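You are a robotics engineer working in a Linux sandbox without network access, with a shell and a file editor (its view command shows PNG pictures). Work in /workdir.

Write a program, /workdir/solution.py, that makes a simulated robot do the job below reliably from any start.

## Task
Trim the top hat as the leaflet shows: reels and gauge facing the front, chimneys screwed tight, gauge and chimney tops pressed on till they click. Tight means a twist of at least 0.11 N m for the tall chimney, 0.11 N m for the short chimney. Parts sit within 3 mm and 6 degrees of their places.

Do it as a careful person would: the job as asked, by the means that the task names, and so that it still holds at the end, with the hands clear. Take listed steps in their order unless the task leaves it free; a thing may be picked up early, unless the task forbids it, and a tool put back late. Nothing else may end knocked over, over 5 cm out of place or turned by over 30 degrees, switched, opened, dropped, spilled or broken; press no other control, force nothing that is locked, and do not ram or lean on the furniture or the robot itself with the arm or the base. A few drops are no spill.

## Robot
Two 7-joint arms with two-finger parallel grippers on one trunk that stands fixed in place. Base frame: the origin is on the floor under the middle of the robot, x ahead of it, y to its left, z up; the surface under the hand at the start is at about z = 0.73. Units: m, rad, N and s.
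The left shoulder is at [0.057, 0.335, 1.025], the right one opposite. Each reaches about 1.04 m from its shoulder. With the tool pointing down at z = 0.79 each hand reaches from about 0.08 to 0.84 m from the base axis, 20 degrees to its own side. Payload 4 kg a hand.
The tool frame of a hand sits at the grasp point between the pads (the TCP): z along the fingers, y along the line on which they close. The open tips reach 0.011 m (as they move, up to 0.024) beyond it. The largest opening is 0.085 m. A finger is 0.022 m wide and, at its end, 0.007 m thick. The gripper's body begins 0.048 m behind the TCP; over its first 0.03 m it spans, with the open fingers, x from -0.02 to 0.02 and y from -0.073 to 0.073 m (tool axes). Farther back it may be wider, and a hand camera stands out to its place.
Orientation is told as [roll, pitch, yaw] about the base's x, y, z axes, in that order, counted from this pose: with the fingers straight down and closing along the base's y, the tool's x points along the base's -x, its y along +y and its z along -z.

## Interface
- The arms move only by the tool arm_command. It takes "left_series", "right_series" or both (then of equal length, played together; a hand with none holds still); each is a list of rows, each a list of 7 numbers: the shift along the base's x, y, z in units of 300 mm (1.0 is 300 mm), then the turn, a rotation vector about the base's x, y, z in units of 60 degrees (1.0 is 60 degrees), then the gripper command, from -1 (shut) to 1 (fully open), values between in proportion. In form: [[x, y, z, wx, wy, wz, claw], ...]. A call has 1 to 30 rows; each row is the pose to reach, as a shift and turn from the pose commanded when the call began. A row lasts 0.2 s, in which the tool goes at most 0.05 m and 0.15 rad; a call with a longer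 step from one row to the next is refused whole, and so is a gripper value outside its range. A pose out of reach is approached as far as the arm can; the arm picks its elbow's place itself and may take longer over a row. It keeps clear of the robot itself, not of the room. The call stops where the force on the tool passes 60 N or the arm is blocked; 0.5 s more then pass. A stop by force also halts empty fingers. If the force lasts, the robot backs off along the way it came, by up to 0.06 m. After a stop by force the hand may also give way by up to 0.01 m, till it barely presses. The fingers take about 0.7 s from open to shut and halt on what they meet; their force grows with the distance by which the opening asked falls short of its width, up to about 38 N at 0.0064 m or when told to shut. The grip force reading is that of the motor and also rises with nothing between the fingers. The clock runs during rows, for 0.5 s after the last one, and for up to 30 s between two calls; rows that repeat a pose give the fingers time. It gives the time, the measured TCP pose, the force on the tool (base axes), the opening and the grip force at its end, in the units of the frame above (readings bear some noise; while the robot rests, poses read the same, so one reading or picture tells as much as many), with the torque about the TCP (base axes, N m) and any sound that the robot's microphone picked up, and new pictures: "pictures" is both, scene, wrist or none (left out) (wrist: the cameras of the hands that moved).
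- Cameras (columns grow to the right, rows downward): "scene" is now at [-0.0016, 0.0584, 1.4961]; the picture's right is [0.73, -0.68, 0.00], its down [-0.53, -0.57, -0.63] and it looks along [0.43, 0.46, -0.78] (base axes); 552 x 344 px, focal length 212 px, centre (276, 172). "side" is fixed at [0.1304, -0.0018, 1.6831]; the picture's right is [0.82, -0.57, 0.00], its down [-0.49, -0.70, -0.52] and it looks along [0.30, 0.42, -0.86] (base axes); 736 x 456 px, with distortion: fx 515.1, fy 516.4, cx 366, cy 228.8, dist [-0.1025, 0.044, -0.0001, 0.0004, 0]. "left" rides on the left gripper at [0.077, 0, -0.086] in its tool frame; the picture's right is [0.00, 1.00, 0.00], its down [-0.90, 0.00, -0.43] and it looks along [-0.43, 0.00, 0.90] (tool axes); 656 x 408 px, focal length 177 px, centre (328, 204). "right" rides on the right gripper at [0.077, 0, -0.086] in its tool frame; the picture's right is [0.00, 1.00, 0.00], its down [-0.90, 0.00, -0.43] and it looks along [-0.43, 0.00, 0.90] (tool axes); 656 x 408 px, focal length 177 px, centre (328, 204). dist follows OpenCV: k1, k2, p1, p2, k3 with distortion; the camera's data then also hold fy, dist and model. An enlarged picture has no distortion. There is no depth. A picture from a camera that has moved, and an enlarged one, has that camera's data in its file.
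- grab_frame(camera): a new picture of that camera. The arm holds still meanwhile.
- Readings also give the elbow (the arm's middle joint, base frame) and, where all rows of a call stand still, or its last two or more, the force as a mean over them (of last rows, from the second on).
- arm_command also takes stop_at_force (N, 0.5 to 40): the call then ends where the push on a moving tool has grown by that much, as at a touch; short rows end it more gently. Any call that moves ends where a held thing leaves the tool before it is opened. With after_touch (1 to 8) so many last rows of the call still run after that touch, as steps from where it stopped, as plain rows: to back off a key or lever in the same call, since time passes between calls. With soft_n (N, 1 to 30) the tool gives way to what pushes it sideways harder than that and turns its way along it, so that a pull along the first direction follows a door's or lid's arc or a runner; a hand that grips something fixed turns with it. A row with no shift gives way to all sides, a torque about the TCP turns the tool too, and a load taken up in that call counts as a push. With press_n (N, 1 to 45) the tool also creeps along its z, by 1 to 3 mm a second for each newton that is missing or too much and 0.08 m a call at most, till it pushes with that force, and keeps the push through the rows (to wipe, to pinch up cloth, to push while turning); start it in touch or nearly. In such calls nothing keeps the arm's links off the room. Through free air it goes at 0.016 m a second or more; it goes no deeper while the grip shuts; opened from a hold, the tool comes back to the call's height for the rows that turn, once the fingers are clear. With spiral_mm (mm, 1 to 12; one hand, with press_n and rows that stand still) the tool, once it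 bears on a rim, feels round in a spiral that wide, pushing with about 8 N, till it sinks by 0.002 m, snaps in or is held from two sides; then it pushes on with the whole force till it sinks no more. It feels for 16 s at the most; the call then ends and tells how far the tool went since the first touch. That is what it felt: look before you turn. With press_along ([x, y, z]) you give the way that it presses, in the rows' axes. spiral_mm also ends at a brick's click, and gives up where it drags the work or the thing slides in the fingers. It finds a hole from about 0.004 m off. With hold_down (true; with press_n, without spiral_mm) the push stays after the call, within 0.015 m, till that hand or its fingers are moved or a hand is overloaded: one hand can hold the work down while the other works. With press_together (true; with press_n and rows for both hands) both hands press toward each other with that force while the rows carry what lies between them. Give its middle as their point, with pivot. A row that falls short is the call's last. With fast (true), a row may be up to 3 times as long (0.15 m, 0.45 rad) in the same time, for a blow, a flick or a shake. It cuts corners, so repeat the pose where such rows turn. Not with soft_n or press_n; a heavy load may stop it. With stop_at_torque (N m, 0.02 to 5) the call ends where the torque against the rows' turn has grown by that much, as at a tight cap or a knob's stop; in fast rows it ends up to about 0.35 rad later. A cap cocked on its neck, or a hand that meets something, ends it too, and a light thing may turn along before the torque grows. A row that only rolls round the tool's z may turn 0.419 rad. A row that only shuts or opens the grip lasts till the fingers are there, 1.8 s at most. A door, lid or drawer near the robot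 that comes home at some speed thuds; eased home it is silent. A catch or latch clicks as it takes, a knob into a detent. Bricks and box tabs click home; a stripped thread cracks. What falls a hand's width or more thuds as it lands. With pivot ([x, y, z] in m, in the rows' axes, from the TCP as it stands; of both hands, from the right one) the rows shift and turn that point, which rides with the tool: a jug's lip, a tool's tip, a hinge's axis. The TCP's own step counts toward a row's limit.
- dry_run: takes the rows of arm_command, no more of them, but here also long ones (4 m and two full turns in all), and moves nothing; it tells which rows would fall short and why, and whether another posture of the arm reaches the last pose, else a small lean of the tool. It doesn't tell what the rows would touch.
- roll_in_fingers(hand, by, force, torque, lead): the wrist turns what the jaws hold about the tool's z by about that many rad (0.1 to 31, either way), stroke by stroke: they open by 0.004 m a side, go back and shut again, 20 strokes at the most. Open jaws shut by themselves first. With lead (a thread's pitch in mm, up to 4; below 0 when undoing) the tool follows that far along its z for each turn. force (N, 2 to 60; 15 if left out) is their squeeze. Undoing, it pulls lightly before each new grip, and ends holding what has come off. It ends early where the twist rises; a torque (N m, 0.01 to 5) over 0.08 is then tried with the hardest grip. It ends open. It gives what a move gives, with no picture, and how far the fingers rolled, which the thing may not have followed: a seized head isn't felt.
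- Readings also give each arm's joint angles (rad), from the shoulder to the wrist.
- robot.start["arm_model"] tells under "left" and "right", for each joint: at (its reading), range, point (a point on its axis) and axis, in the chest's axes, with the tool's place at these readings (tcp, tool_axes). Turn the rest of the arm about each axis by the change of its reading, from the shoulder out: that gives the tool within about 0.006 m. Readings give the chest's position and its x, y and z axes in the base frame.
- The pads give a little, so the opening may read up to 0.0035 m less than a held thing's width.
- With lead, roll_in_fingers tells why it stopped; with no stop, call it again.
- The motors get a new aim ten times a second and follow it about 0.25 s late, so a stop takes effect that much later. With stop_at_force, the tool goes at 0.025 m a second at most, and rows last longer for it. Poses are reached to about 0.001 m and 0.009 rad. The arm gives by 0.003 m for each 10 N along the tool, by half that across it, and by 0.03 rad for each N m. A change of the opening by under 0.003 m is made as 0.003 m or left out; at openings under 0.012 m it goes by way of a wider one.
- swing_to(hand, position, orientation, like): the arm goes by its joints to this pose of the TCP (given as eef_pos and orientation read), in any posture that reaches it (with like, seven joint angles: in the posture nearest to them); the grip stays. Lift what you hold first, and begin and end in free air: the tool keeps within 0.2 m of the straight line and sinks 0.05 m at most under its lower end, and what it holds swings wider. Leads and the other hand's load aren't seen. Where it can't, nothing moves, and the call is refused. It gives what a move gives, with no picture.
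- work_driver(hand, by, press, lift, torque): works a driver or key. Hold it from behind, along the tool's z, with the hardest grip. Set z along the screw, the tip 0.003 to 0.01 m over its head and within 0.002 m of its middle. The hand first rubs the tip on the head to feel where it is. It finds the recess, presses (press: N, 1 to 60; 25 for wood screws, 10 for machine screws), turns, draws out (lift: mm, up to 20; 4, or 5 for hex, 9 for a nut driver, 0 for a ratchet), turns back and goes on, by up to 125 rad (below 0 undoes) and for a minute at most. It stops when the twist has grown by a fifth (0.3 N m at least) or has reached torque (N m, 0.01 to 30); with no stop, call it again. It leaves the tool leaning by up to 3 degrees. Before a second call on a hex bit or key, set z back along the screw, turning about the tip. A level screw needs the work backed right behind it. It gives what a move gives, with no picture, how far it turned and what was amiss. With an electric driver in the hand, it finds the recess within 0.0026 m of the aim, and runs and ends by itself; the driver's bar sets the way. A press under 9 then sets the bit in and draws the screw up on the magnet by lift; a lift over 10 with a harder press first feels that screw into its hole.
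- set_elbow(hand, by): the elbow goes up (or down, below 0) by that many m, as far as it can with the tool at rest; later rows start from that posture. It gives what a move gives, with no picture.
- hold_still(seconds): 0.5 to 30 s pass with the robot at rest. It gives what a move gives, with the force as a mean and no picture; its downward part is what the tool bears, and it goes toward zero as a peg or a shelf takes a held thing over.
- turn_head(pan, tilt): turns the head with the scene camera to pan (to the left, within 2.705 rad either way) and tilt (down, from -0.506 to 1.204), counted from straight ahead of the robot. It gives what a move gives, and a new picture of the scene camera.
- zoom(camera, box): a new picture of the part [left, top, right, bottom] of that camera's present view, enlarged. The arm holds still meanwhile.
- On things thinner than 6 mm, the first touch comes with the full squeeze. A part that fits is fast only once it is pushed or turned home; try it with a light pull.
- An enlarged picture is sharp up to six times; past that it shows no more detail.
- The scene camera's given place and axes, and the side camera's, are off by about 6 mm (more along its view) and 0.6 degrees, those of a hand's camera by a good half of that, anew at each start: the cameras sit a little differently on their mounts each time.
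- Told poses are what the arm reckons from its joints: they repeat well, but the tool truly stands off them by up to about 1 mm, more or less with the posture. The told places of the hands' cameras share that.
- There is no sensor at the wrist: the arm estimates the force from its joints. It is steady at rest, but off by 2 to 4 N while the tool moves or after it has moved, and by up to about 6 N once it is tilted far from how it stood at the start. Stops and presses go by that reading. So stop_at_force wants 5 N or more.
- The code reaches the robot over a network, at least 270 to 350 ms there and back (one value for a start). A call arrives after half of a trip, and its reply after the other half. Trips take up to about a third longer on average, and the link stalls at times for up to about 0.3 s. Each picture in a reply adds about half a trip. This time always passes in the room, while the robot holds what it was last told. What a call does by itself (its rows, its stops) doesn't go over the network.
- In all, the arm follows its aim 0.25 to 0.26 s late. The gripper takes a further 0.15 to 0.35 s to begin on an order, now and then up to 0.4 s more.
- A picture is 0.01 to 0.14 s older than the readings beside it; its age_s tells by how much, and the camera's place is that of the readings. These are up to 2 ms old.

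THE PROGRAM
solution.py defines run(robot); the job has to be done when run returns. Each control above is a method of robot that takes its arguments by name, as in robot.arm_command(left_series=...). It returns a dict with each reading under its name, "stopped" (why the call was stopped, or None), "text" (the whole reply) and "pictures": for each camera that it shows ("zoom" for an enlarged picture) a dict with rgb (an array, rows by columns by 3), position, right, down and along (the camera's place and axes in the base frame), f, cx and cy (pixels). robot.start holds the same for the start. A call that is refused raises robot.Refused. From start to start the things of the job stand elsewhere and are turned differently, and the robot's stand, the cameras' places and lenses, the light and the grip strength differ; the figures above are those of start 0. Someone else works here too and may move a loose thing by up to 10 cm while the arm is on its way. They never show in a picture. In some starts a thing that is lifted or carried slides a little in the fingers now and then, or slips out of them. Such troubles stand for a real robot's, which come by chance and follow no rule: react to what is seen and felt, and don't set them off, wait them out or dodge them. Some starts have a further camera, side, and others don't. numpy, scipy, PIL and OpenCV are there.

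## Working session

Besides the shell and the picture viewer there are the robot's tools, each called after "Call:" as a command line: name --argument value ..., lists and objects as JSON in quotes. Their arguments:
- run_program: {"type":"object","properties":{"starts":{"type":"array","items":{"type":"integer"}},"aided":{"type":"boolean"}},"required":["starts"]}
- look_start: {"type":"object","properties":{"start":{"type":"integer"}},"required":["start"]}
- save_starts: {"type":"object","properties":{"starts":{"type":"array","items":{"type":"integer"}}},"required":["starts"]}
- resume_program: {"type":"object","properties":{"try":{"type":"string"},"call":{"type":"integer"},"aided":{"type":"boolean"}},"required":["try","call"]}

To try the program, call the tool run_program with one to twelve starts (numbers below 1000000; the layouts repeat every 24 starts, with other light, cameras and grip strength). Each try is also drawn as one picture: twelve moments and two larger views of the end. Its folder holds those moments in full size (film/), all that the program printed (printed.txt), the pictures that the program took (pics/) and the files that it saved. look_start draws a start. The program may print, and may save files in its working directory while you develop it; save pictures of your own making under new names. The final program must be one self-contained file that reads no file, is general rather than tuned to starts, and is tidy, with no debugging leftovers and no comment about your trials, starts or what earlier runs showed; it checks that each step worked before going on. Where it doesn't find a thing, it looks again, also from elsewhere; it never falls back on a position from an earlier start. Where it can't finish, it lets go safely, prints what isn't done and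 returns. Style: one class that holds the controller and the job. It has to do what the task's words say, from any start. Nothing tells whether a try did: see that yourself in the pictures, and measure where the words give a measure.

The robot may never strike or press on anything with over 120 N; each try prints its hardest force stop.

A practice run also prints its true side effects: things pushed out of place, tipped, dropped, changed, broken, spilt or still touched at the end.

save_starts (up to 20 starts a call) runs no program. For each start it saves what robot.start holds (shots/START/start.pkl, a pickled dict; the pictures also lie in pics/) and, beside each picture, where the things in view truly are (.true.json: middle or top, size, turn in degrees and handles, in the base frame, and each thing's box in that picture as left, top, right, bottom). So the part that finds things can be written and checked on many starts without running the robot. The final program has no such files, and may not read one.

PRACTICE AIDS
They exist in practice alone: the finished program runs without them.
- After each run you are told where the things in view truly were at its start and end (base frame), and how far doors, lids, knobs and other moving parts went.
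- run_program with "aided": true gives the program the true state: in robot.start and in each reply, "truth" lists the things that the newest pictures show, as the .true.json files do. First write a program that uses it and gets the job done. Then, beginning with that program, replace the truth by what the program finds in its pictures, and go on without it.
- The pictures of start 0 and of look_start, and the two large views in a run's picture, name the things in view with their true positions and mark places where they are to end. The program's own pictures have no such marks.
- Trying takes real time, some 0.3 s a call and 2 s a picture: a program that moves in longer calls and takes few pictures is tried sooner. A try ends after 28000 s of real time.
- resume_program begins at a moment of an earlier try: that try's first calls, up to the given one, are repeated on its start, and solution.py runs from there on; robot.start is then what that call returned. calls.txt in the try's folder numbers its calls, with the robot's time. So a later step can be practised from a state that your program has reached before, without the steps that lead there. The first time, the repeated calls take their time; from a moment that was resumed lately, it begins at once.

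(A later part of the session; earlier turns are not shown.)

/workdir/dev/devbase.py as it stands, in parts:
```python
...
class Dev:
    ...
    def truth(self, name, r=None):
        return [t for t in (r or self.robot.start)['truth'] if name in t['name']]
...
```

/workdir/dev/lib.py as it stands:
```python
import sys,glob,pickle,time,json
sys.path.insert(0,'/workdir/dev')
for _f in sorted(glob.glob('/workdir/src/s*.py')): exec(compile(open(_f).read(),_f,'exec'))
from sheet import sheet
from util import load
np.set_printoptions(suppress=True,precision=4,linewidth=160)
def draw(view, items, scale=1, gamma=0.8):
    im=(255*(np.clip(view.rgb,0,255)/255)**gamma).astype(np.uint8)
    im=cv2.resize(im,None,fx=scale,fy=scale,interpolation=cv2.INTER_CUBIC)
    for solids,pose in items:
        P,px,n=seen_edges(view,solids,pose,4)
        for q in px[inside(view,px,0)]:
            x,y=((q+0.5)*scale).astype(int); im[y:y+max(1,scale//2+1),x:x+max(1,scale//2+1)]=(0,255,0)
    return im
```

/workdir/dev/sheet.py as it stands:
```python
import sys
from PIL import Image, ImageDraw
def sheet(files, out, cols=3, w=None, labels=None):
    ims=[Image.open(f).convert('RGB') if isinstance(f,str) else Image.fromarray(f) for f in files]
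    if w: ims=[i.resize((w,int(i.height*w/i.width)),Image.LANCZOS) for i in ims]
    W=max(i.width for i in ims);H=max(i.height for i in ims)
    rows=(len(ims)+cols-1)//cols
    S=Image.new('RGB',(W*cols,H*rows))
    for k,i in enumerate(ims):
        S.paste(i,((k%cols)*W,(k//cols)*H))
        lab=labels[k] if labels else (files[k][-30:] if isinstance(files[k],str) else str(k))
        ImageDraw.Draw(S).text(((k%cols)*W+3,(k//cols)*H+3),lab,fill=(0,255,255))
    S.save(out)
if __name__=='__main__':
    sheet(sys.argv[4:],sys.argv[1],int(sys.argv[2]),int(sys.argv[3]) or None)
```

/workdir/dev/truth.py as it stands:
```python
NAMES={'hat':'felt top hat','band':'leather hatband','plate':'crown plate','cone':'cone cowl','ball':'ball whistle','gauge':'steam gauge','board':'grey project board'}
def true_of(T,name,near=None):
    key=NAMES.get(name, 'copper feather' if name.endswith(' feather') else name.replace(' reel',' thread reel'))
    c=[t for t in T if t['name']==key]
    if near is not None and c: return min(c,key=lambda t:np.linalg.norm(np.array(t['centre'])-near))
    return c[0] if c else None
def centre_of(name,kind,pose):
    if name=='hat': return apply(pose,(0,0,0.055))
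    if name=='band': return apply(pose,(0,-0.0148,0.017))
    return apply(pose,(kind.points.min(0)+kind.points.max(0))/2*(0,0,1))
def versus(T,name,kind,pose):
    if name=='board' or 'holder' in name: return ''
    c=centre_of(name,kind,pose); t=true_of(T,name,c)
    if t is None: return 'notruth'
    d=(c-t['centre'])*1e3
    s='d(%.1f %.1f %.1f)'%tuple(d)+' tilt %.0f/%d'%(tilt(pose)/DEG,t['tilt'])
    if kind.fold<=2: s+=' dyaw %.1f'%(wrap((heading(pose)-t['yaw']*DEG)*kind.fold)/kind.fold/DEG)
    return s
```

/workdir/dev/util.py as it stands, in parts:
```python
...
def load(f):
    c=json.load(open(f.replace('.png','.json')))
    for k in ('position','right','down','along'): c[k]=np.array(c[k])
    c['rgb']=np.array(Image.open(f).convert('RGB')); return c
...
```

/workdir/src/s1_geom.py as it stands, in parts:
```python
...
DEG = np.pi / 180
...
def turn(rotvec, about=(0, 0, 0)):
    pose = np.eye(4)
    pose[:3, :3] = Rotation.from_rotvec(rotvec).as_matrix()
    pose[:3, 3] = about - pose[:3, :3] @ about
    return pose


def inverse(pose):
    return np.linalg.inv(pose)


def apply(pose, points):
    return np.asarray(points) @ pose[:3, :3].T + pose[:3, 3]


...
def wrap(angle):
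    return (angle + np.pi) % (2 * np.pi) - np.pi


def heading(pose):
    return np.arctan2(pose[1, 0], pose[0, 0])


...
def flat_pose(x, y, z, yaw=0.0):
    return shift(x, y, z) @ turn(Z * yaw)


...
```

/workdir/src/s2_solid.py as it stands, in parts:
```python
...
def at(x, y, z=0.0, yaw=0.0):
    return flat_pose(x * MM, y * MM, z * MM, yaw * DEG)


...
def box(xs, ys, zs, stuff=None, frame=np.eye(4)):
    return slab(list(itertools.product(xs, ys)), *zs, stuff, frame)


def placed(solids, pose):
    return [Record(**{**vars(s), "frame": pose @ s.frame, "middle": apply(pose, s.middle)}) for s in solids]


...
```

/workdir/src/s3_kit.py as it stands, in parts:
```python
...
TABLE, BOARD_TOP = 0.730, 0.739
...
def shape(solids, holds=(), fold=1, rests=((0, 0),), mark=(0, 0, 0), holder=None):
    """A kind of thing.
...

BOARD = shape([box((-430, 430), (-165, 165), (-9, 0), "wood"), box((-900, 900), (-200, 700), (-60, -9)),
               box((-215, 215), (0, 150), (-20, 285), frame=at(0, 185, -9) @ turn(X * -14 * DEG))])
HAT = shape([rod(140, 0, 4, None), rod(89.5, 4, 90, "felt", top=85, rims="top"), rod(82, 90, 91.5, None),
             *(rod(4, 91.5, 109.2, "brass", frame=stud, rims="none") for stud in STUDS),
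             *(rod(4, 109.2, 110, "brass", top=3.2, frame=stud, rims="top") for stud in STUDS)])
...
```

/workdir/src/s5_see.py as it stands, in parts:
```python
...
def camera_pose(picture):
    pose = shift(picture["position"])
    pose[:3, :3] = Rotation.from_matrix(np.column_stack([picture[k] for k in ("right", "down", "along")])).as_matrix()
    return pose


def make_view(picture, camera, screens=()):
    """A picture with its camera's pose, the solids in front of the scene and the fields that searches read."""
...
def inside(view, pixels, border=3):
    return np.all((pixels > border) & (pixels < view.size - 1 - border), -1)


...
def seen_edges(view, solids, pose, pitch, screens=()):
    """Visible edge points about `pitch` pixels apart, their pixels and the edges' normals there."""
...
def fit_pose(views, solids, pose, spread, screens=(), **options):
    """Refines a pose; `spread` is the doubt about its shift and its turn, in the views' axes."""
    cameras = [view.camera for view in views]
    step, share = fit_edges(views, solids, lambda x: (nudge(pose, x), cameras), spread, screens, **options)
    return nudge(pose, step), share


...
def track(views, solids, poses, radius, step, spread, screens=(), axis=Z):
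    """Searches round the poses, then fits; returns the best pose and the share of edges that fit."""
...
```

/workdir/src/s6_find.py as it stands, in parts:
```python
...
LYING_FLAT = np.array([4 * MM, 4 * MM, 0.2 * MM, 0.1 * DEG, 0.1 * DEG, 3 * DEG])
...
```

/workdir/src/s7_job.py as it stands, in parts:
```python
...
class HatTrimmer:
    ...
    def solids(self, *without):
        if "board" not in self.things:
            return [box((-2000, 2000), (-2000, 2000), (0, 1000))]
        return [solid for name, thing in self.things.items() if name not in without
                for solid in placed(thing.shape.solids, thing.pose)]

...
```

Call:
run_program --starts '[3,9,1,5]' --aided true

```text
start 3: the program ran to its end; ended at 117 s after 51 calls; force stops 0; side effects: none; picture: runs/020_start3/film.png
truly, at the start (base frame, m): felt top hat middle [0.731, -0.027, 0.794], turned -135.0 degrees; leather hatband middle [1.027, 0.182, 0.756], turned 24.0 degrees; red thread reel middle [0.45, -0.127, 0.757], turned -135.0 degrees; yellow thread reel middle [0.536, -0.043, 0.757], turned -135.0 degrees; green thread reel middle [0.411, -0.173, 0.757], turned -135.0 degrees; blue thread reel middle [0.493, -0.085, 0.757], turned -135.0 degrees; purple thread reel middle [0.475, -0.181, 0.757], turned -104.0 degrees; copper feather middle [0.637, -0.295, 0.8], turned -135.0 degrees; copper feather middle [0.594, -0.337, 0.8], turned -135.0 degrees; crown plate middle [0.433, -0.338, 0.748], turned 168.0 degrees; tall chimney middle [0.541, -0.298, 0.773], turned -135.0 degrees; cone cowl middle [0.693, -0.451, 0.742], turned -76.0 degrees; short chimney middle [0.496, -0.252, 0.762], turned -135.0 degrees; ball whistle middle [0.373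, -0.256, 0.752], turned -35.0 degrees; steam gauge middle [0.687, -0.239, 0.769], turned -135.0 degrees
truly, at the end (base frame, m): felt top hat middle [0.731, -0.027, 0.794], turned -135.0 degrees; leather hatband middle [1.027, 0.182, 0.756], turned 24.0 degrees; red thread reel middle [0.45, -0.127, 0.757], turned -135.0 degrees; yellow thread reel middle [0.536, -0.043, 0.757], turned -135.0 degrees; green thread reel middle [0.411, -0.173, 0.757], turned -135.0 degrees; blue thread reel middle [0.493, -0.085, 0.757], turned -135.0 degrees; purple thread reel middle [0.475, -0.181, 0.757], turned -104.0 degrees; copper feather middle [0.637, -0.295, 0.8], turned -135.0 degrees; copper feather middle [0.594, -0.337, 0.8], turned -135.0 degrees; crown plate middle [0.433, -0.338, 0.748], turned 168.0 degrees; tall chimney middle [0.541, -0.298, 0.773], turned -135.0 degrees; cone cowl middle [0.693, -0.451, 0.742], turned -76.0 degrees; short chimney middle [0.496, -0.252, 0.762], turned -135.0 degrees; ball whistle middle [0.373, -0.256, 0.752], turned -35.0 degrees; steam gauge middle [0.687, -0.239, 0.769], turned -135.0 degrees; grey project board middle [0.731, -0.027, 0.746], turned -135.0 degrees
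[1|8] swing left [-1.85  0.48 -1.85  1.67  0.46  1.6   0.05] psi 43
[2|17] swing right [-1.84  0.48 -1.84  1.67  0.46  1.61  0.04] psi 44
[4|21] hat d(0.1 0.7 -0.1) tilt 0/0 dyaw -0.5
[10|35] calibrated right ['right'] [-1.3  0.3 -4.1] [ 0.25 -0.11 -0.07] d(-0.6 0.1 -0.1) tilt 0/0 dyaw -0.3
[17|58] calibrated left ['right', 'left'] [ 0.4 -0.6  4.3] [-0.05 -0.   -0.15] d(-2.0 0.4 -0.1) tilt 0/0 dyaw -0.6
[26|71] round 8 13 right
[31|84] round 14 15 left
[37|92] round 16 19 left
[44|104] round 20 23 right
[51|115] round 24 27 left

start 9: the program ran to its end; ended at 86 s after 44 calls; force stops 0; side effects: none; picture: runs/020_start9/film.png
truly, at the start (base frame, m): felt top hat middle [0.437, 0.493, 0.794], turned -90.0 degrees; leather hatband middle [0.451, 0.768, 0.756], turned 177.0 degrees; red thread reel middle [0.312, 0.223, 0.757], turned -90.0 degrees; yellow thread reel middle [0.312, 0.343, 0.757], turned -90.0 degrees; green thread reel middle [0.328, 0.161, 0.757], turned 3.0 degrees; blue thread reel middle [0.312, 0.283, 0.757], turned -90.0 degrees; purple thread reel middle [0.372, 0.188, 0.757], turned -90.0 degrees; copper feather middle [0.562, 0.238, 0.8], turned -90.0 degrees; copper feather middle [0.562, 0.178, 0.8], turned -90.0 degrees; crown plate middle [0.463, 0.268, 0.748], turned -90.0 degrees; tall chimney middle [0.497, 0.168, 0.773], turned -90.0 degrees; cone cowl middle [0.719, 0.288, 0.742], turned 166.0 degrees; short chimney middle [0.432, 0.168, 0.762], turned -90.0 degrees; ball whistle middle [0.385, 0.096, 0.752], turned 114.0 degrees; steam gauge middle [0.557, 0.313, 0.769], turned -90.0 degrees; grey project board middle [0.437, 0.493, 0.746], turned -90.0 degrees
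truly, at the end (base frame, m): felt top hat middle [0.437, 0.493, 0.794], turned -90.0 degrees; leather hatband middle [0.451, 0.768, 0.756], turned 177.0 degrees; red thread reel middle [0.312, 0.223, 0.757], turned -90.0 degrees; yellow thread reel middle [0.312, 0.343, 0.757], turned -90.0 degrees; green thread reel middle [0.328, 0.161, 0.757], turned 3.0 degrees; blue thread reel middle [0.312, 0.283, 0.757], turned -90.0 degrees; purple thread reel middle [0.372, 0.188, 0.757], turned -90.0 degrees; copper feather middle [0.562, 0.238, 0.8], turned -90.0 degrees; copper feather middle [0.562, 0.178, 0.8], turned -90.0 degrees; crown plate middle [0.463, 0.268, 0.748], turned -90.0 degrees; tall chimney middle [0.497, 0.168, 0.773], turned -90.0 degrees; cone cowl middle [0.719, 0.288, 0.742], turned 166.0 degrees; short chimney middle [0.432, 0.168, 0.762], turned -90.0 degrees; ball whistle middle [0.385, 0.096, 0.752], turned 114.0 degrees; steam gauge middle [0.557, 0.313, 0.769], turned -90.0 degrees; grey project board middle [0.437, 0.493, 0.746], turned -90.0 degrees
[1|8] swing right [-1.85  0.48 -1.85  1.68  0.46  1.6   0.05] psi 44
[2|16] swing left [-1.84  0.48 -1.85  1.67  0.46  1.61  0.04] psi 43
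[4|18] hat d(-5.4 -1.0 -0.0) tilt 0/0 dyaw -1.7
[12|35] calibrated left ['left'] [ 2.4 -1.8 -7.7] [-0.02  0.55  0.09] d(-0.5 0.2 -0.0) tilt 0/0 dyaw -0.4
[20|43] round 5 10 left
[24|54] round 11 12 left
[30|61] round 13 16 left
[32|67] swing left [-1.84  0.48 -1.84  1.67  0.46  1.61  0.04] psi 43
[38|74] round 17 20 left
[44|84] round 21 24 left

start 1: the program ran to its end; ended at 85 s after 42 calls; force stops 0; side effects: none; picture: runs/020_start1/film.png
truly, at the start (base frame, m): felt top hat middle [0.431, 0.545, 0.794], turned -90.0 degrees; leather hatband middle [0.437, 0.915, 0.756], turned -33.0 degrees; red thread reel middle [0.292, 0.268, 0.757], turned -25.0 degrees; yellow thread reel middle [0.306, 0.395, 0.757], turned -90.0 degrees; green thread reel middle [0.311, 0.215, 0.757], turned -90.0 degrees; blue thread reel middle [0.306, 0.335, 0.757], turned -90.0 degrees; purple thread reel middle [0.366, 0.24, 0.757], turned -90.0 degrees; copper feather middle [0.556, 0.291, 0.8], turned -90.0 degrees; copper feather middle [0.556, 0.231, 0.8], turned -90.0 degrees; crown plate middle [0.456, 0.34, 0.748], turned -4.0 degrees; tall chimney middle [0.491, 0.22, 0.773], turned -90.0 degrees; cone cowl middle [0.376, 0.151, 0.751], turned -67.0 degrees; short chimney middle [0.438, 0.213, 0.752], turned -130.0 degrees; ball whistle middle [0.439, 0.148, 0.752], turned -165.0 degrees; steam gauge middle [0.551, 0.366, 0.769], turned -90.0 degrees; grey project board middle [0.431, 0.545, 0.746], turned -90.0 degrees
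truly, at the end (base frame, m): felt top hat middle [0.431, 0.545, 0.794], turned -90.0 degrees; leather hatband middle [0.437, 0.915, 0.756], turned -33.0 degrees; red thread reel middle [0.292, 0.268, 0.757], turned -25.0 degrees; yellow thread reel middle [0.306, 0.395, 0.757], turned -90.0 degrees; green thread reel middle [0.311, 0.215, 0.757], turned -90.0 degrees; blue thread reel middle [0.306, 0.335, 0.757], turned -90.0 degrees; purple thread reel middle [0.366, 0.24, 0.757], turned -90.0 degrees; copper feather middle [0.556, 0.291, 0.8], turned -90.0 degrees; copper feather middle [0.556, 0.231, 0.8], turned -90.0 degrees; crown plate middle [0.456, 0.34, 0.748], turned -4.0 degrees; tall chimney middle [0.491, 0.22, 0.773], turned -90.0 degrees; cone cowl middle [0.376, 0.151, 0.751], turned -67.0 degrees; short chimney middle [0.438, 0.213, 0.752], turned -130.0 degrees; ball whistle middle [0.439, 0.148, 0.752], turned -165.0 degrees; steam gauge middle [0.551, 0.366, 0.769], turned -90.0 degrees; grey project board middle [0.431, 0.545, 0.746], turned -90.0 degrees
[1|8] swing right [-1.84  0.48 -1.84  1.67  0.46  1.6   0.04] psi 43
[2|17] swing left [-1.83  0.48 -1.84  1.67  0.46  1.61  0.04] psi 43
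[4|19] hat d(3.2 4.7 0.1) tilt 0/0 dyaw -0.6
[10|33] calibrated left ['left'] [-4.5  1.2  1. ] [-0.2   0.21 -0.  ] d(-0.1 0.1 0.1) tilt 0/0 dyaw -0.3
[19|44] round 5 10 left
[24|58] round 11 12 left
[30|65] round 13 16 left
[36|74] round 17 20 left
[42|84] round 21 24 left

start 5: the program ran to its end; ended at 102 s after 53 calls; force stops 0; side effects: none; picture: runs/020_start5/film.png
truly, at the start (base frame, m): felt top hat middle [0.75, 0.055, 0.794], turned -136.0 degrees; leather hatband middle [0.988, 0.269, 0.756], turned -48.0 degrees; red thread reel middle [0.469, -0.043, 0.757], turned -136.0 degrees; yellow thread reel middle [0.555, 0.041, 0.757], turned -136.0 degrees; green thread reel middle [0.43, -0.088, 0.757], turned -136.0 degrees; blue thread reel middle [0.512, -0.001, 0.757], turned -136.0 degrees; purple thread reel middle [0.486, -0.11, 0.757], turned -136.0 degrees; copper feather middle [0.654, -0.212, 0.8], turned -136.0 degrees; copper feather middle [0.611, -0.254, 0.8], turned -136.0 degrees; crown plate middle [0.661, -0.329, 0.745], turned -79.0 degrees; tall chimney middle [0.559, -0.214, 0.773], turned -136.0 degrees; cone cowl middle [0.434, -0.199, 0.751], turned -43.0 degrees; short chimney middle [0.513, -0.167, 0.762], turned -136.0 degrees; ball whistle middle [0.606, -0.083, 0.752], turned 75.0 degrees; steam gauge middle [0.704, -0.156, 0.769], turned -136.0 degrees
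truly, at the end (base frame, m): felt top hat middle [0.75, 0.055, 0.794], turned -136.0 degrees; leather hatband middle [0.988, 0.269, 0.756], turned -48.0 degrees; red thread reel middle [0.469, -0.043, 0.757], turned -136.0 degrees; yellow thread reel middle [0.555, 0.041, 0.757], turned -136.0 degrees; green thread reel middle [0.43, -0.088, 0.757], turned -136.0 degrees; blue thread reel middle [0.512, -0.001, 0.757], turned -136.0 degrees; purple thread reel middle [0.486, -0.11, 0.757], turned -136.0 degrees; copper feather middle [0.654, -0.212, 0.8], turned -136.0 degrees; copper feather middle [0.611, -0.254, 0.8], turned -136.0 degrees; crown plate middle [0.661, -0.329, 0.745], turned -79.0 degrees; tall chimney middle [0.559, -0.214, 0.773], turned -136.0 degrees; cone cowl middle [0.434, -0.199, 0.751], turned -43.0 degrees; short chimney middle [0.513, -0.167, 0.762], turned -136.0 degrees; ball whistle middle [0.606, -0.083, 0.752], turned 75.0 degrees; steam gauge middle [0.704, -0.156, 0.769], turned -136.0 degrees; grey project board middle [0.75, 0.055, 0.746], turned -136.0 degrees
[5|12] hat d(5.5 3.1 -0.1) tilt 0/0 dyaw -0.7
[12|27] calibrated left ['left'] [ 3.9  1.1 -4.4] [-0.19 -0.04  0.08] d(-0.4 0.5 -0.1) tilt 0/0 dyaw 0.4
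[20|49] calibrated right ['left', 'right'] [-1.9  0.6  0.2] [-0.03 -0.21 -0.19] d(-0.7 -0.4 -0.1) tilt 0/0 dyaw 0.3
[28|56] round 8 13 right
[33|69] round 14 15 left
[39|76] round 16 19 left
[46|89] round 20 23 right
[53|101] round 24 27 left
```

```bash
cd /workdir; cat >> dev/lib.py <<'EOF'
def loadv(run,k):
    d=pickle.load(open(f'/workdir/runs/{run}/v{k:03d}.pkl','rb')); v=d['view']
    rgb=cv2.imdecode(v['png'],1); cx,cy=v['centre']+0.5
    d['v']=make_view(dict(rgb=rgb,f=v['f'],cx=cx,cy=cy),v['camera'],v['screens']); return d
def rounds(run):
    import re
    return [(int(a),int(b),h) for a,b,h in re.findall(r'round (\d+) (\d+) (\w+)',open(f'/workdir/runs/{run}/printed.txt').read())]
EOF
cat > /tmp/a.py <<'EOF'
exec(open('/workdir/dev/lib.py').read())
sheet([loadv('020_start9',k)['v'].rgb for k in [5,6,7,8,9,10,17,18,19,20,11,12]],'dev/a.png',3,520)
EOF
python3 /tmp/a.py
```

```text
(no output)
```

View /workdir/dev/a.png

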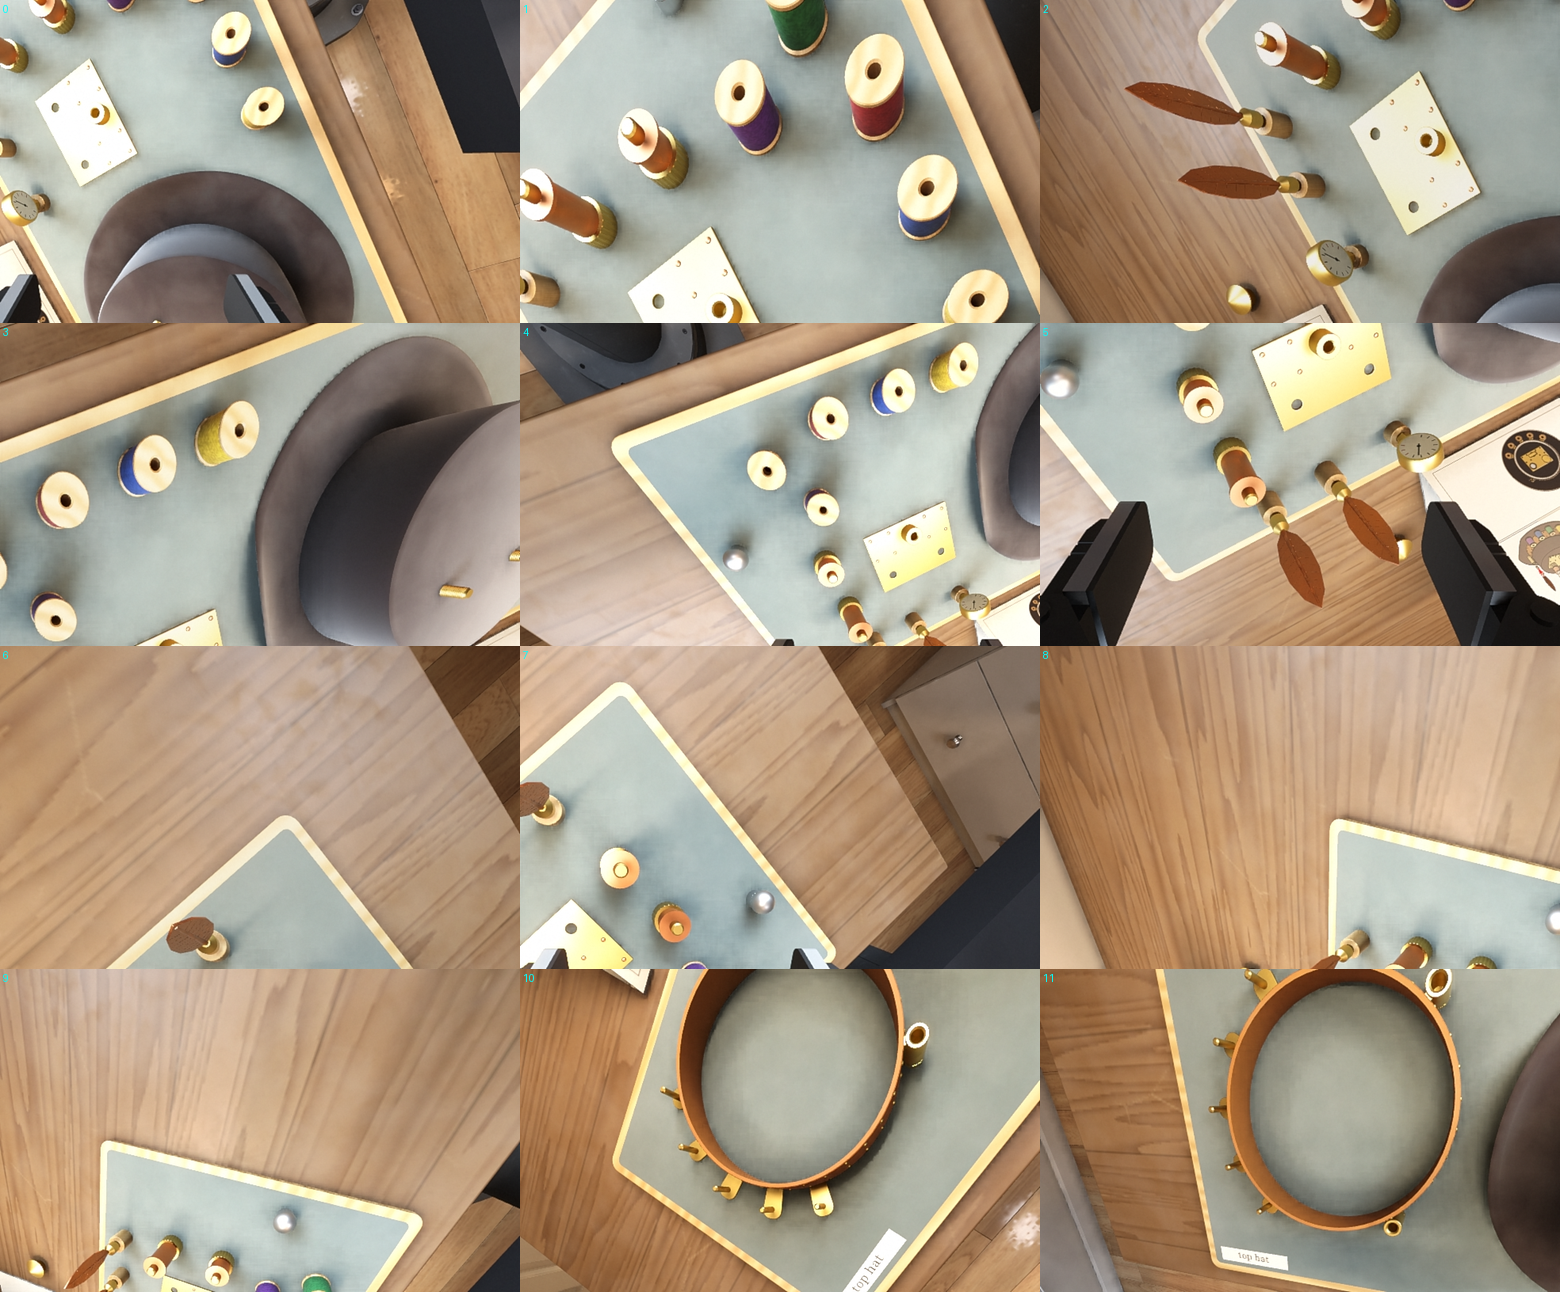

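```bash
cd /workdir; cat > /tmp/a.py <<'EOF'
exec(open('/workdir/dev/lib.py').read()); exec(open('/workdir/dev/truth.py').read())
for n in range(12):
    TT=[]
    for f in glob.glob(f'shots/{n}/pics/*.true.json'):
        T=json.load(open(f)); T=T if isinstance(T,list) else T['things']
        TT+=[t for t in T if not any(t['centre']==o['centre'] for o in TT)]
    h=true_of(TT,'hat'); H=inverse(flat_pose(*h['centre'][:2],BOARD_TOP,h['yaw']*DEG))
    out=[]
    for t in TT:
        if any(k in t['name'] for k in('leaflet','board','cone','ball','band','plate','gauge')):
            out.append('%s(%.0f %.0f y%.0f%s)'%(t['name'].split()[-1][:5],*apply(H,t['centre'])[:2]*1e3,wrap((t['yaw']-h['yaw'])*DEG)/DEG,' t%d'%t['tilt'] if t['tilt'] else ''))
    print(n,' '.join(sorted(out)), {t['name'] for t in TT}-{'x'} if n==0 else '')
EOF
python3 /tmp/a.py
```

```text
0 board(0 0 y0) cowl(386 31 y84) gauge(180 120 y0) hatba(-374 0 y135) plate(225 26 y0) whist(-21 -184 y-28) {'blue thread reel', 'green thread reel', 'red thread reel', 'purple thread reel', 'crown plate', 'steam gauge', 'cone cowl', 'leather hatband', 'short chimney', 'copper feather', 'ball whistle', 'grey project board', 'yellow thread reel', 'tall chimney', 'felt top hat'}
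1 board(0 0 y0) cowl(394 -55 y23) gauge(179 120 y0) hatba(-370 6 y57) plate(205 25 y86) whist(397 8 y-75) 
2 cowl(383 -62 y-24) gauge(180 120 y0) hatba(-303 1 y54) plate(225 27 y0) whist(231 -191 y67) 
3 cowl(327 273 y59) gauge(181 119 y0) hatba(-357 62 y159) plate(431 9 y-57) whist(415 -91 y100) 
4 cowl(413 11 y119) gauge(178 122 y0) hatba(-322 4 y119) plate(224 28 y0) whist(358 -51 y-1) 
5 cowl(404 -37 y93) gauge(180 120 y0) hatba(-320 11 y88) plate(331 214 y57 t5) whist(199 -1 y-149) 
6 board(0 0 y0) cowl(352 -185 y4 t58) gauge(180 120 y0) hatba(-321 -19 y-66) plate(225 26 y0) whist(265 -189 y94) 
7 board(0 0 y0) cowl(260 -178 y-166) gauge(180 120 y0) hatba(-323 -67 y-50) plate(414 59 y-68) whist(340 198 y-16) 
8 cowl(23 -178 y-166) gauge(180 120 y0) hatba(-307 -62 y148) plate(414 -111 y-5) whist(215 -191 y-32) 
9 board(0 0 y0) cowl(205 282 y-104) gauge(180 120 y0) hatba(-275 14 y-93) plate(225 26 y0) whist(397 -52 y-156) 
10 board(0 0 y0) cowl(377 37 y-50) gauge(179 121 y0) hatba(-297 -18 y-169) plate(304 202 y-91 t6) whist(392 -30 y128) 
11 cowl(392 -49 y160) gauge(203 100 y-26 t90) hatba(-360 12 y48) leafl(10 279 y-1) plate(224 25 y0) whist(312 274 y10) 
```

Call:
look_start --start 9

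```text
time: 0.0
left_eef_pos: [0.266, 0.3752, 1.0507]
left_orientation: [0.0, 0.002, 0.0]
left_wrist_force: [0.0, 0.0, 0.0]
left_moment: [0.0, 0.0, 0.0]
left_gripper_width: 0.085
left_finger_force: 0.0
left_joint angles: [-1.564, -0.431, -0.826, 2.018, -0.314, 1.435, -2.313]
left_elbow: [0.051, 0.1499, 1.4049]
right_eef_pos: [0.3738, 0.0416, 1.0675]
right_orientation: [0.0, 0.0, 0.0]
right_wrist_force: [0.0, 0.0, 0.0]
right_moment: [0.0, 0.0, 0.0]
right_gripper_width: 0.085
right_finger_force: 0.1
right_joint angles: [0.911, 0.424, 0.073, 1.246, -0.03, 1.473, 2.3]
right_elbow: [0.1709, -0.1959, 1.4081]
chest position: [-0.0001, -0.0001, 1.0248]
chest axes: [[1.0, 0.0, 0.0], [0.0, 1.0, 0.0], [0.0, 0.0, 1.0]]
head pan, tilt: [0.579, 0.934]
pictures: runs/021_start9/pics/000_scene.png, runs/021_start9/pics/000_right.png, runs/021_start9/pics/000_left.png, runs/021_start9/pics/000_side.png
```

```bash
cd /workdir; cat > /tmp/a.py <<'EOF'
exec(open('/workdir/dev/lib.py').read())
ims=[]
for run,k in [('020_start9',7),('020_start9',10),('020_start9',20),('020_start5',13),('020_start5',10),('019_start11',7),('020_start3',10),('020_start3',20),('020_start3',14)]:
    d=loadv(run,k); ims.append(draw(d['v'],[(BOARD.solids[:1],d['things']['board'][0]),([box((-215, 215), (0, 150), (-20, 285),'x', frame=at(0, 185, -9) @ turn(X * -14 * DEG))],d['things']['board'][0])]))
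sheet(ims,'dev/a.png',3,520)
for r in ('020_start9','020_start5','020_start3','019_start4','019_start6','020_start1','019_start11'):
  for k in range(1,24):
    d=loadv(r,k); L=[t for t in d['truth'] if 'leaf' in t['name']]
    if L and 'board' in d['things']: print(r,np.round(apply(inverse(d['things']['board'][0]),L[0]['centre'])*1e3),L[0]['yaw'],L[0]['size']); break
EOF
python3 /tmp/a.py
```

```text
(no output)
```

View /workdir/dev/a.png

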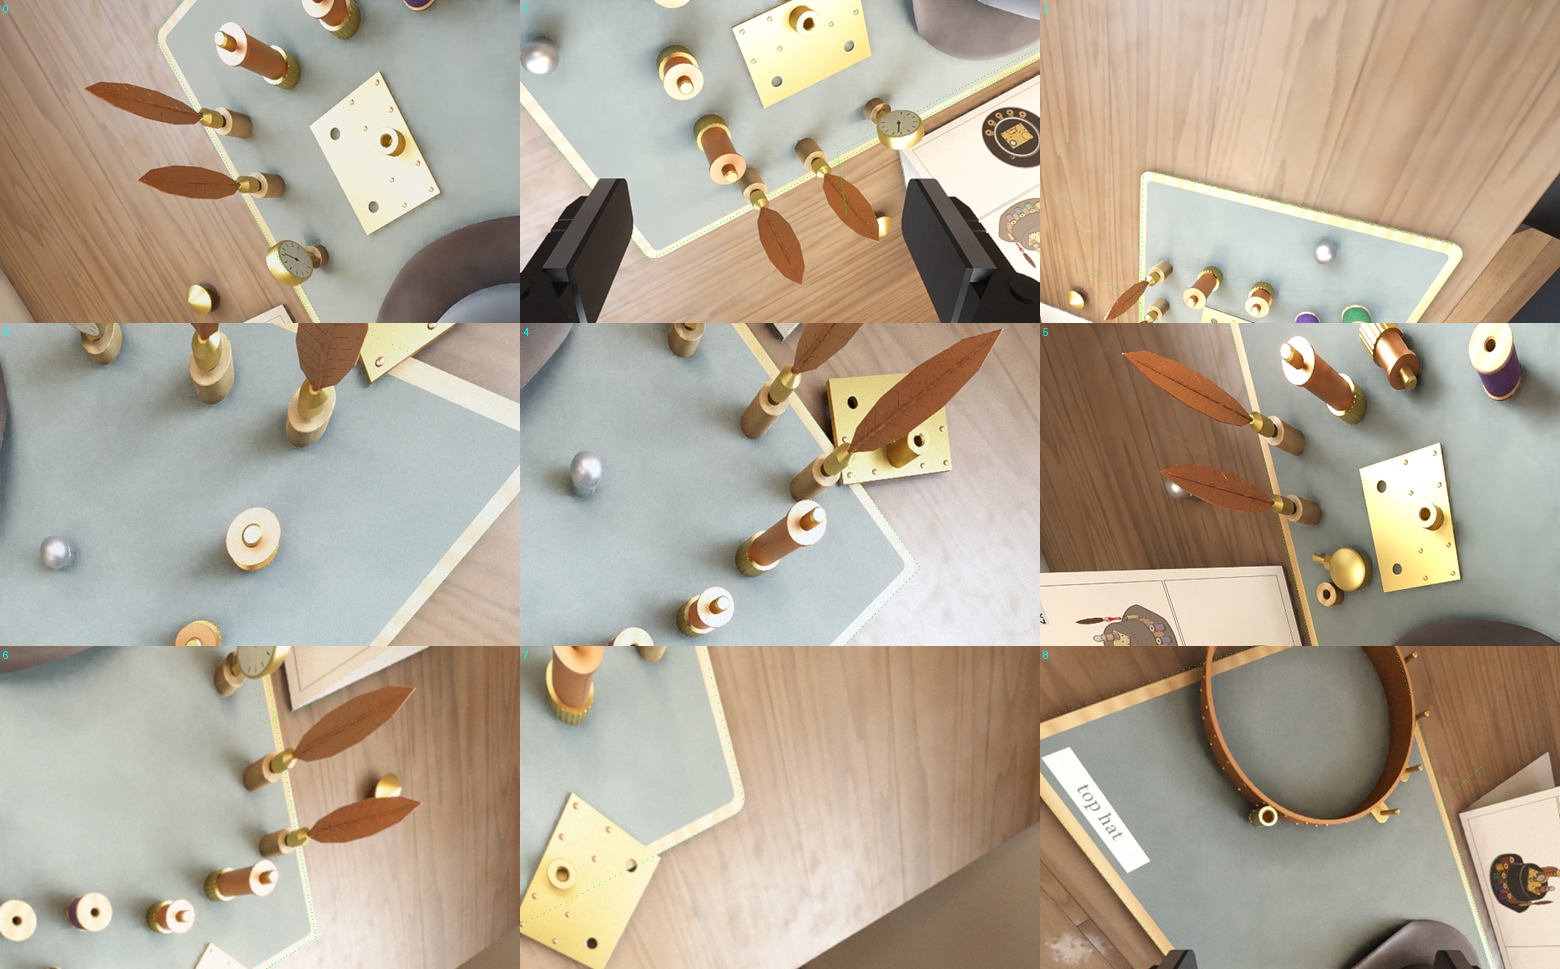

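```bash
cd /workdir; cat > /tmp/a.py <<'EOF'
exec(open('/workdir/dev/lib.py').read())
ims=[loadv(run,k)['v'].rgb for run,k in [('019_start11',1),('019_start11',21),('019_start11',23),('020_start9',21),('020_start9',23),('020_start3',24),('020_start3',26),('019_start4',24),('020_start5',26)]]
sheet(ims,'dev/a.png',3,520)
EOF
python3 /tmp/a.py
```

```text
(no output)
```

View /workdir/dev/a.png

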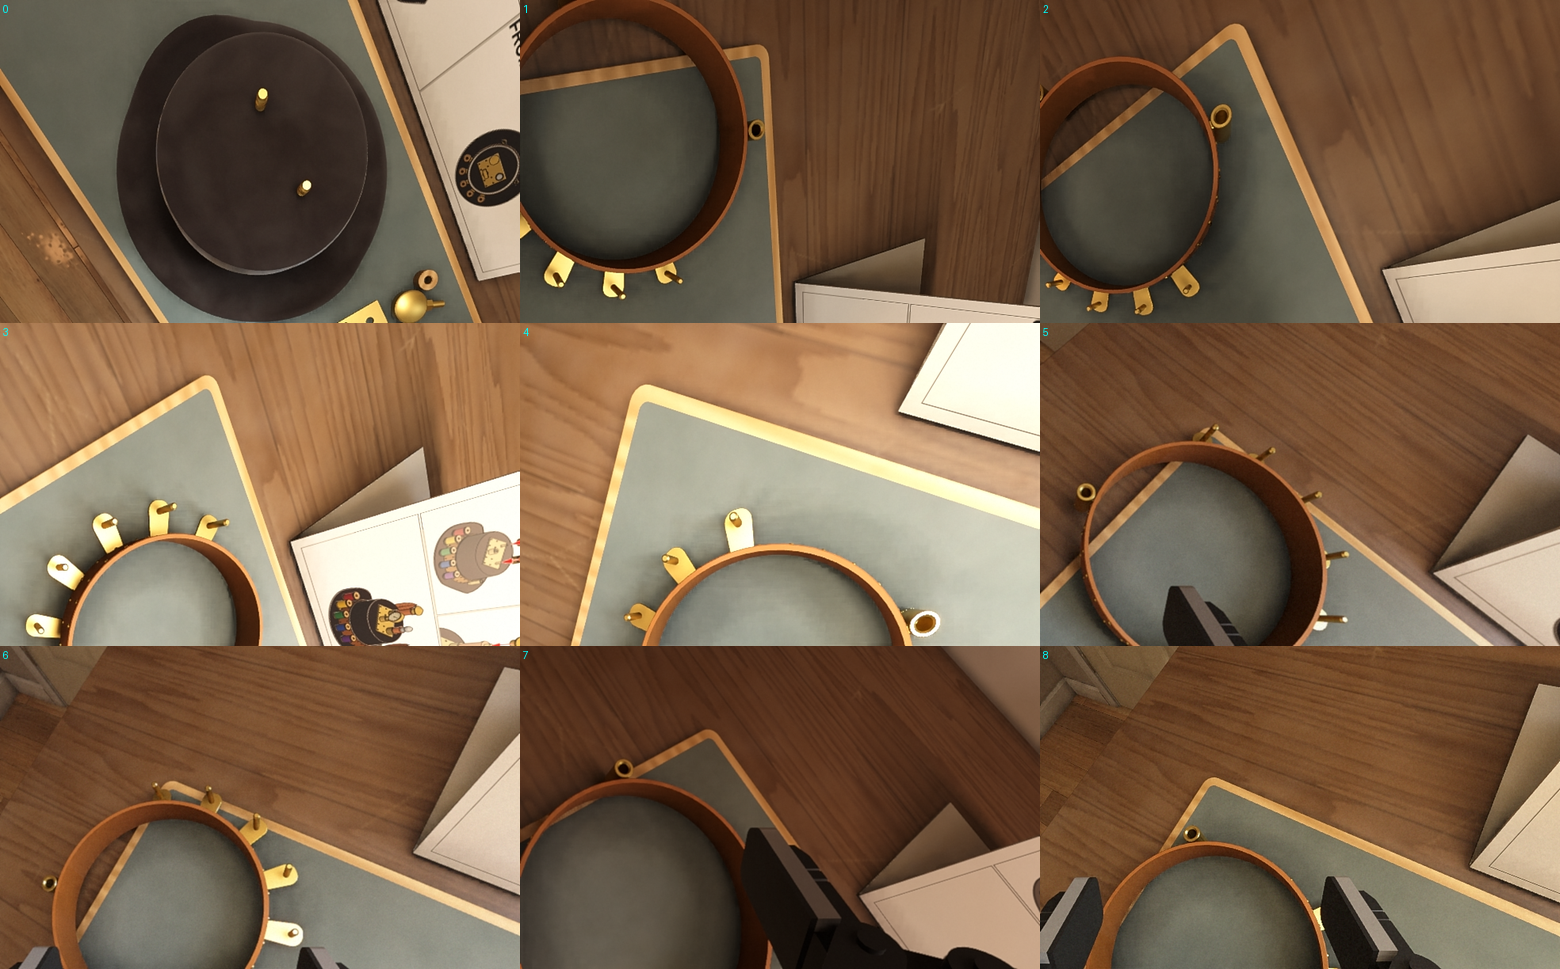

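```bash
cd /workdir; python3 - <<'EOF'
p='src/s3_kit.py'; s=open(p).read()
a=s.index("BOARD = shape("); b=s.index("HAT = shape(")
s=s[:a]+'''BOARD = shape([box((-430, 430), (-165, 165), (-9, 0), "wood"), box((-900, 900), (-200, 700), (-60, -9))])
CARD = shape([box((-210, 210), (0, 282), (-1, 0), "paper", at(0, 0, 0, yaw) @ at(0, -96) @ turn(X * 70 * DEG))
              for yaw in (0, 180)], fold=2)
'''+s[b:]
open(p,'w').write(s)
EOF
cat > dev/h4.py <<'EOF'
exec(open('/workdir/dev/lib.py').read()); exec(open('/workdir/dev/truth.py').read())
ims=[]
RUN={1:'020_start1',3:'020_start3',4:'019_start4',5:'020_start5',6:'019_start6',9:'020_start9',11:'019_start11'}
for n in range(12):
    st=pickle.load(open(f'shots/{n}/start.pkl','rb'))
    T=json.load(open(f'shots/{n}/pics/000_scene.true.json')); T=T if isinstance(T,list) else T['things']
    T+=json.load(open(f'shots/{n}/pics/000_side.true.json'))['things']
    h=true_of(T,'hat'); H=flat_pose(*h['centre'][:2],BOARD_TOP,h['yaw']*DEG)
    V=[make_view(p,camera_pose(p)) for k,p in st['pictures'].items() if k=='scene']; t0=time.time()
    poses=[H@at(x,280,-9,yaw) for x in range(-200,201,100) for yaw in range(-15,16,3)]
    pose,share=track(V,CARD.solids[:1],poses,0.056,0.007,LYING_FLAT*3,placed(HAT.solids,H))
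    r=inverse(H)@pose; s='%d share %.2f at %.0f %.0f yaw %.1f  %.1fs'%(n,share,*r[:2,3]*1e3,heading(r)/DEG,time.time()-t0)
    if n in RUN:
        W=[loadv(RUN[n],k)['v'] for k in range(5,25)]
        W=[w for w in W if inside(w,seen_edges(w,CARD.solids,pose,4)[1],45).sum()>40]
        p2,sh=fit_pose(W,CARD.solids,pose,LYING_FLAT*3,reaches=(20,14,9,6,4,2.5,1.5)); r=inverse(H)@p2
        s+='   refined %d %.2f at %.0f %.0f yaw %.1f'%(len(W),sh,*r[:2,3]*1e3,heading(r)/DEG)
    print(s)
    ims.append(draw(V[0],[(CARD.solids,pose)]))
sheet(ims,'dev/a.png',4,400)
EOF
OMP_NUM_THREADS=1 python3 dev/h4.py
```

```text
0 share 0.60 at 15 290 yaw -2.0  0.2s
1 share 0.57 at 7 277 yaw 2.5  0.2s   refined 3 0.29 at -8 281 yaw 5.4
2 share 0.46 at -15 268 yaw -0.4  0.2s
3 share 0.55 at 25 302 yaw -1.5  0.2s   refined 3 0.77 at 14 290 yaw -0.2
4 share 0.59 at -9 295 yaw -2.8  0.2s   refined 4 0.40 at -23 291 yaw 1.2
5 share 0.48 at 20 287 yaw 0.3  0.2s   refined 4 0.58 at 13 282 yaw 1.1
6 share 0.63 at 30 284 yaw -0.5  0.2s   refined 4 0.33 at 11 281 yaw 1.1
7 share 0.49 at 1 279 yaw -0.6  0.2s
8 share 0.57 at -6 311 yaw 0.1  0.2s
9 share 0.40 at -46 294 yaw -2.9  0.2s   refined 2 0.42 at -56 291 yaw 1.0
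10 share 0.60 at -19 321 yaw 0.2  0.2s
11 share 0.55 at 10 298 yaw 0.1  0.2s   refined 4 0.30 at 7 286 yaw -0.8
```

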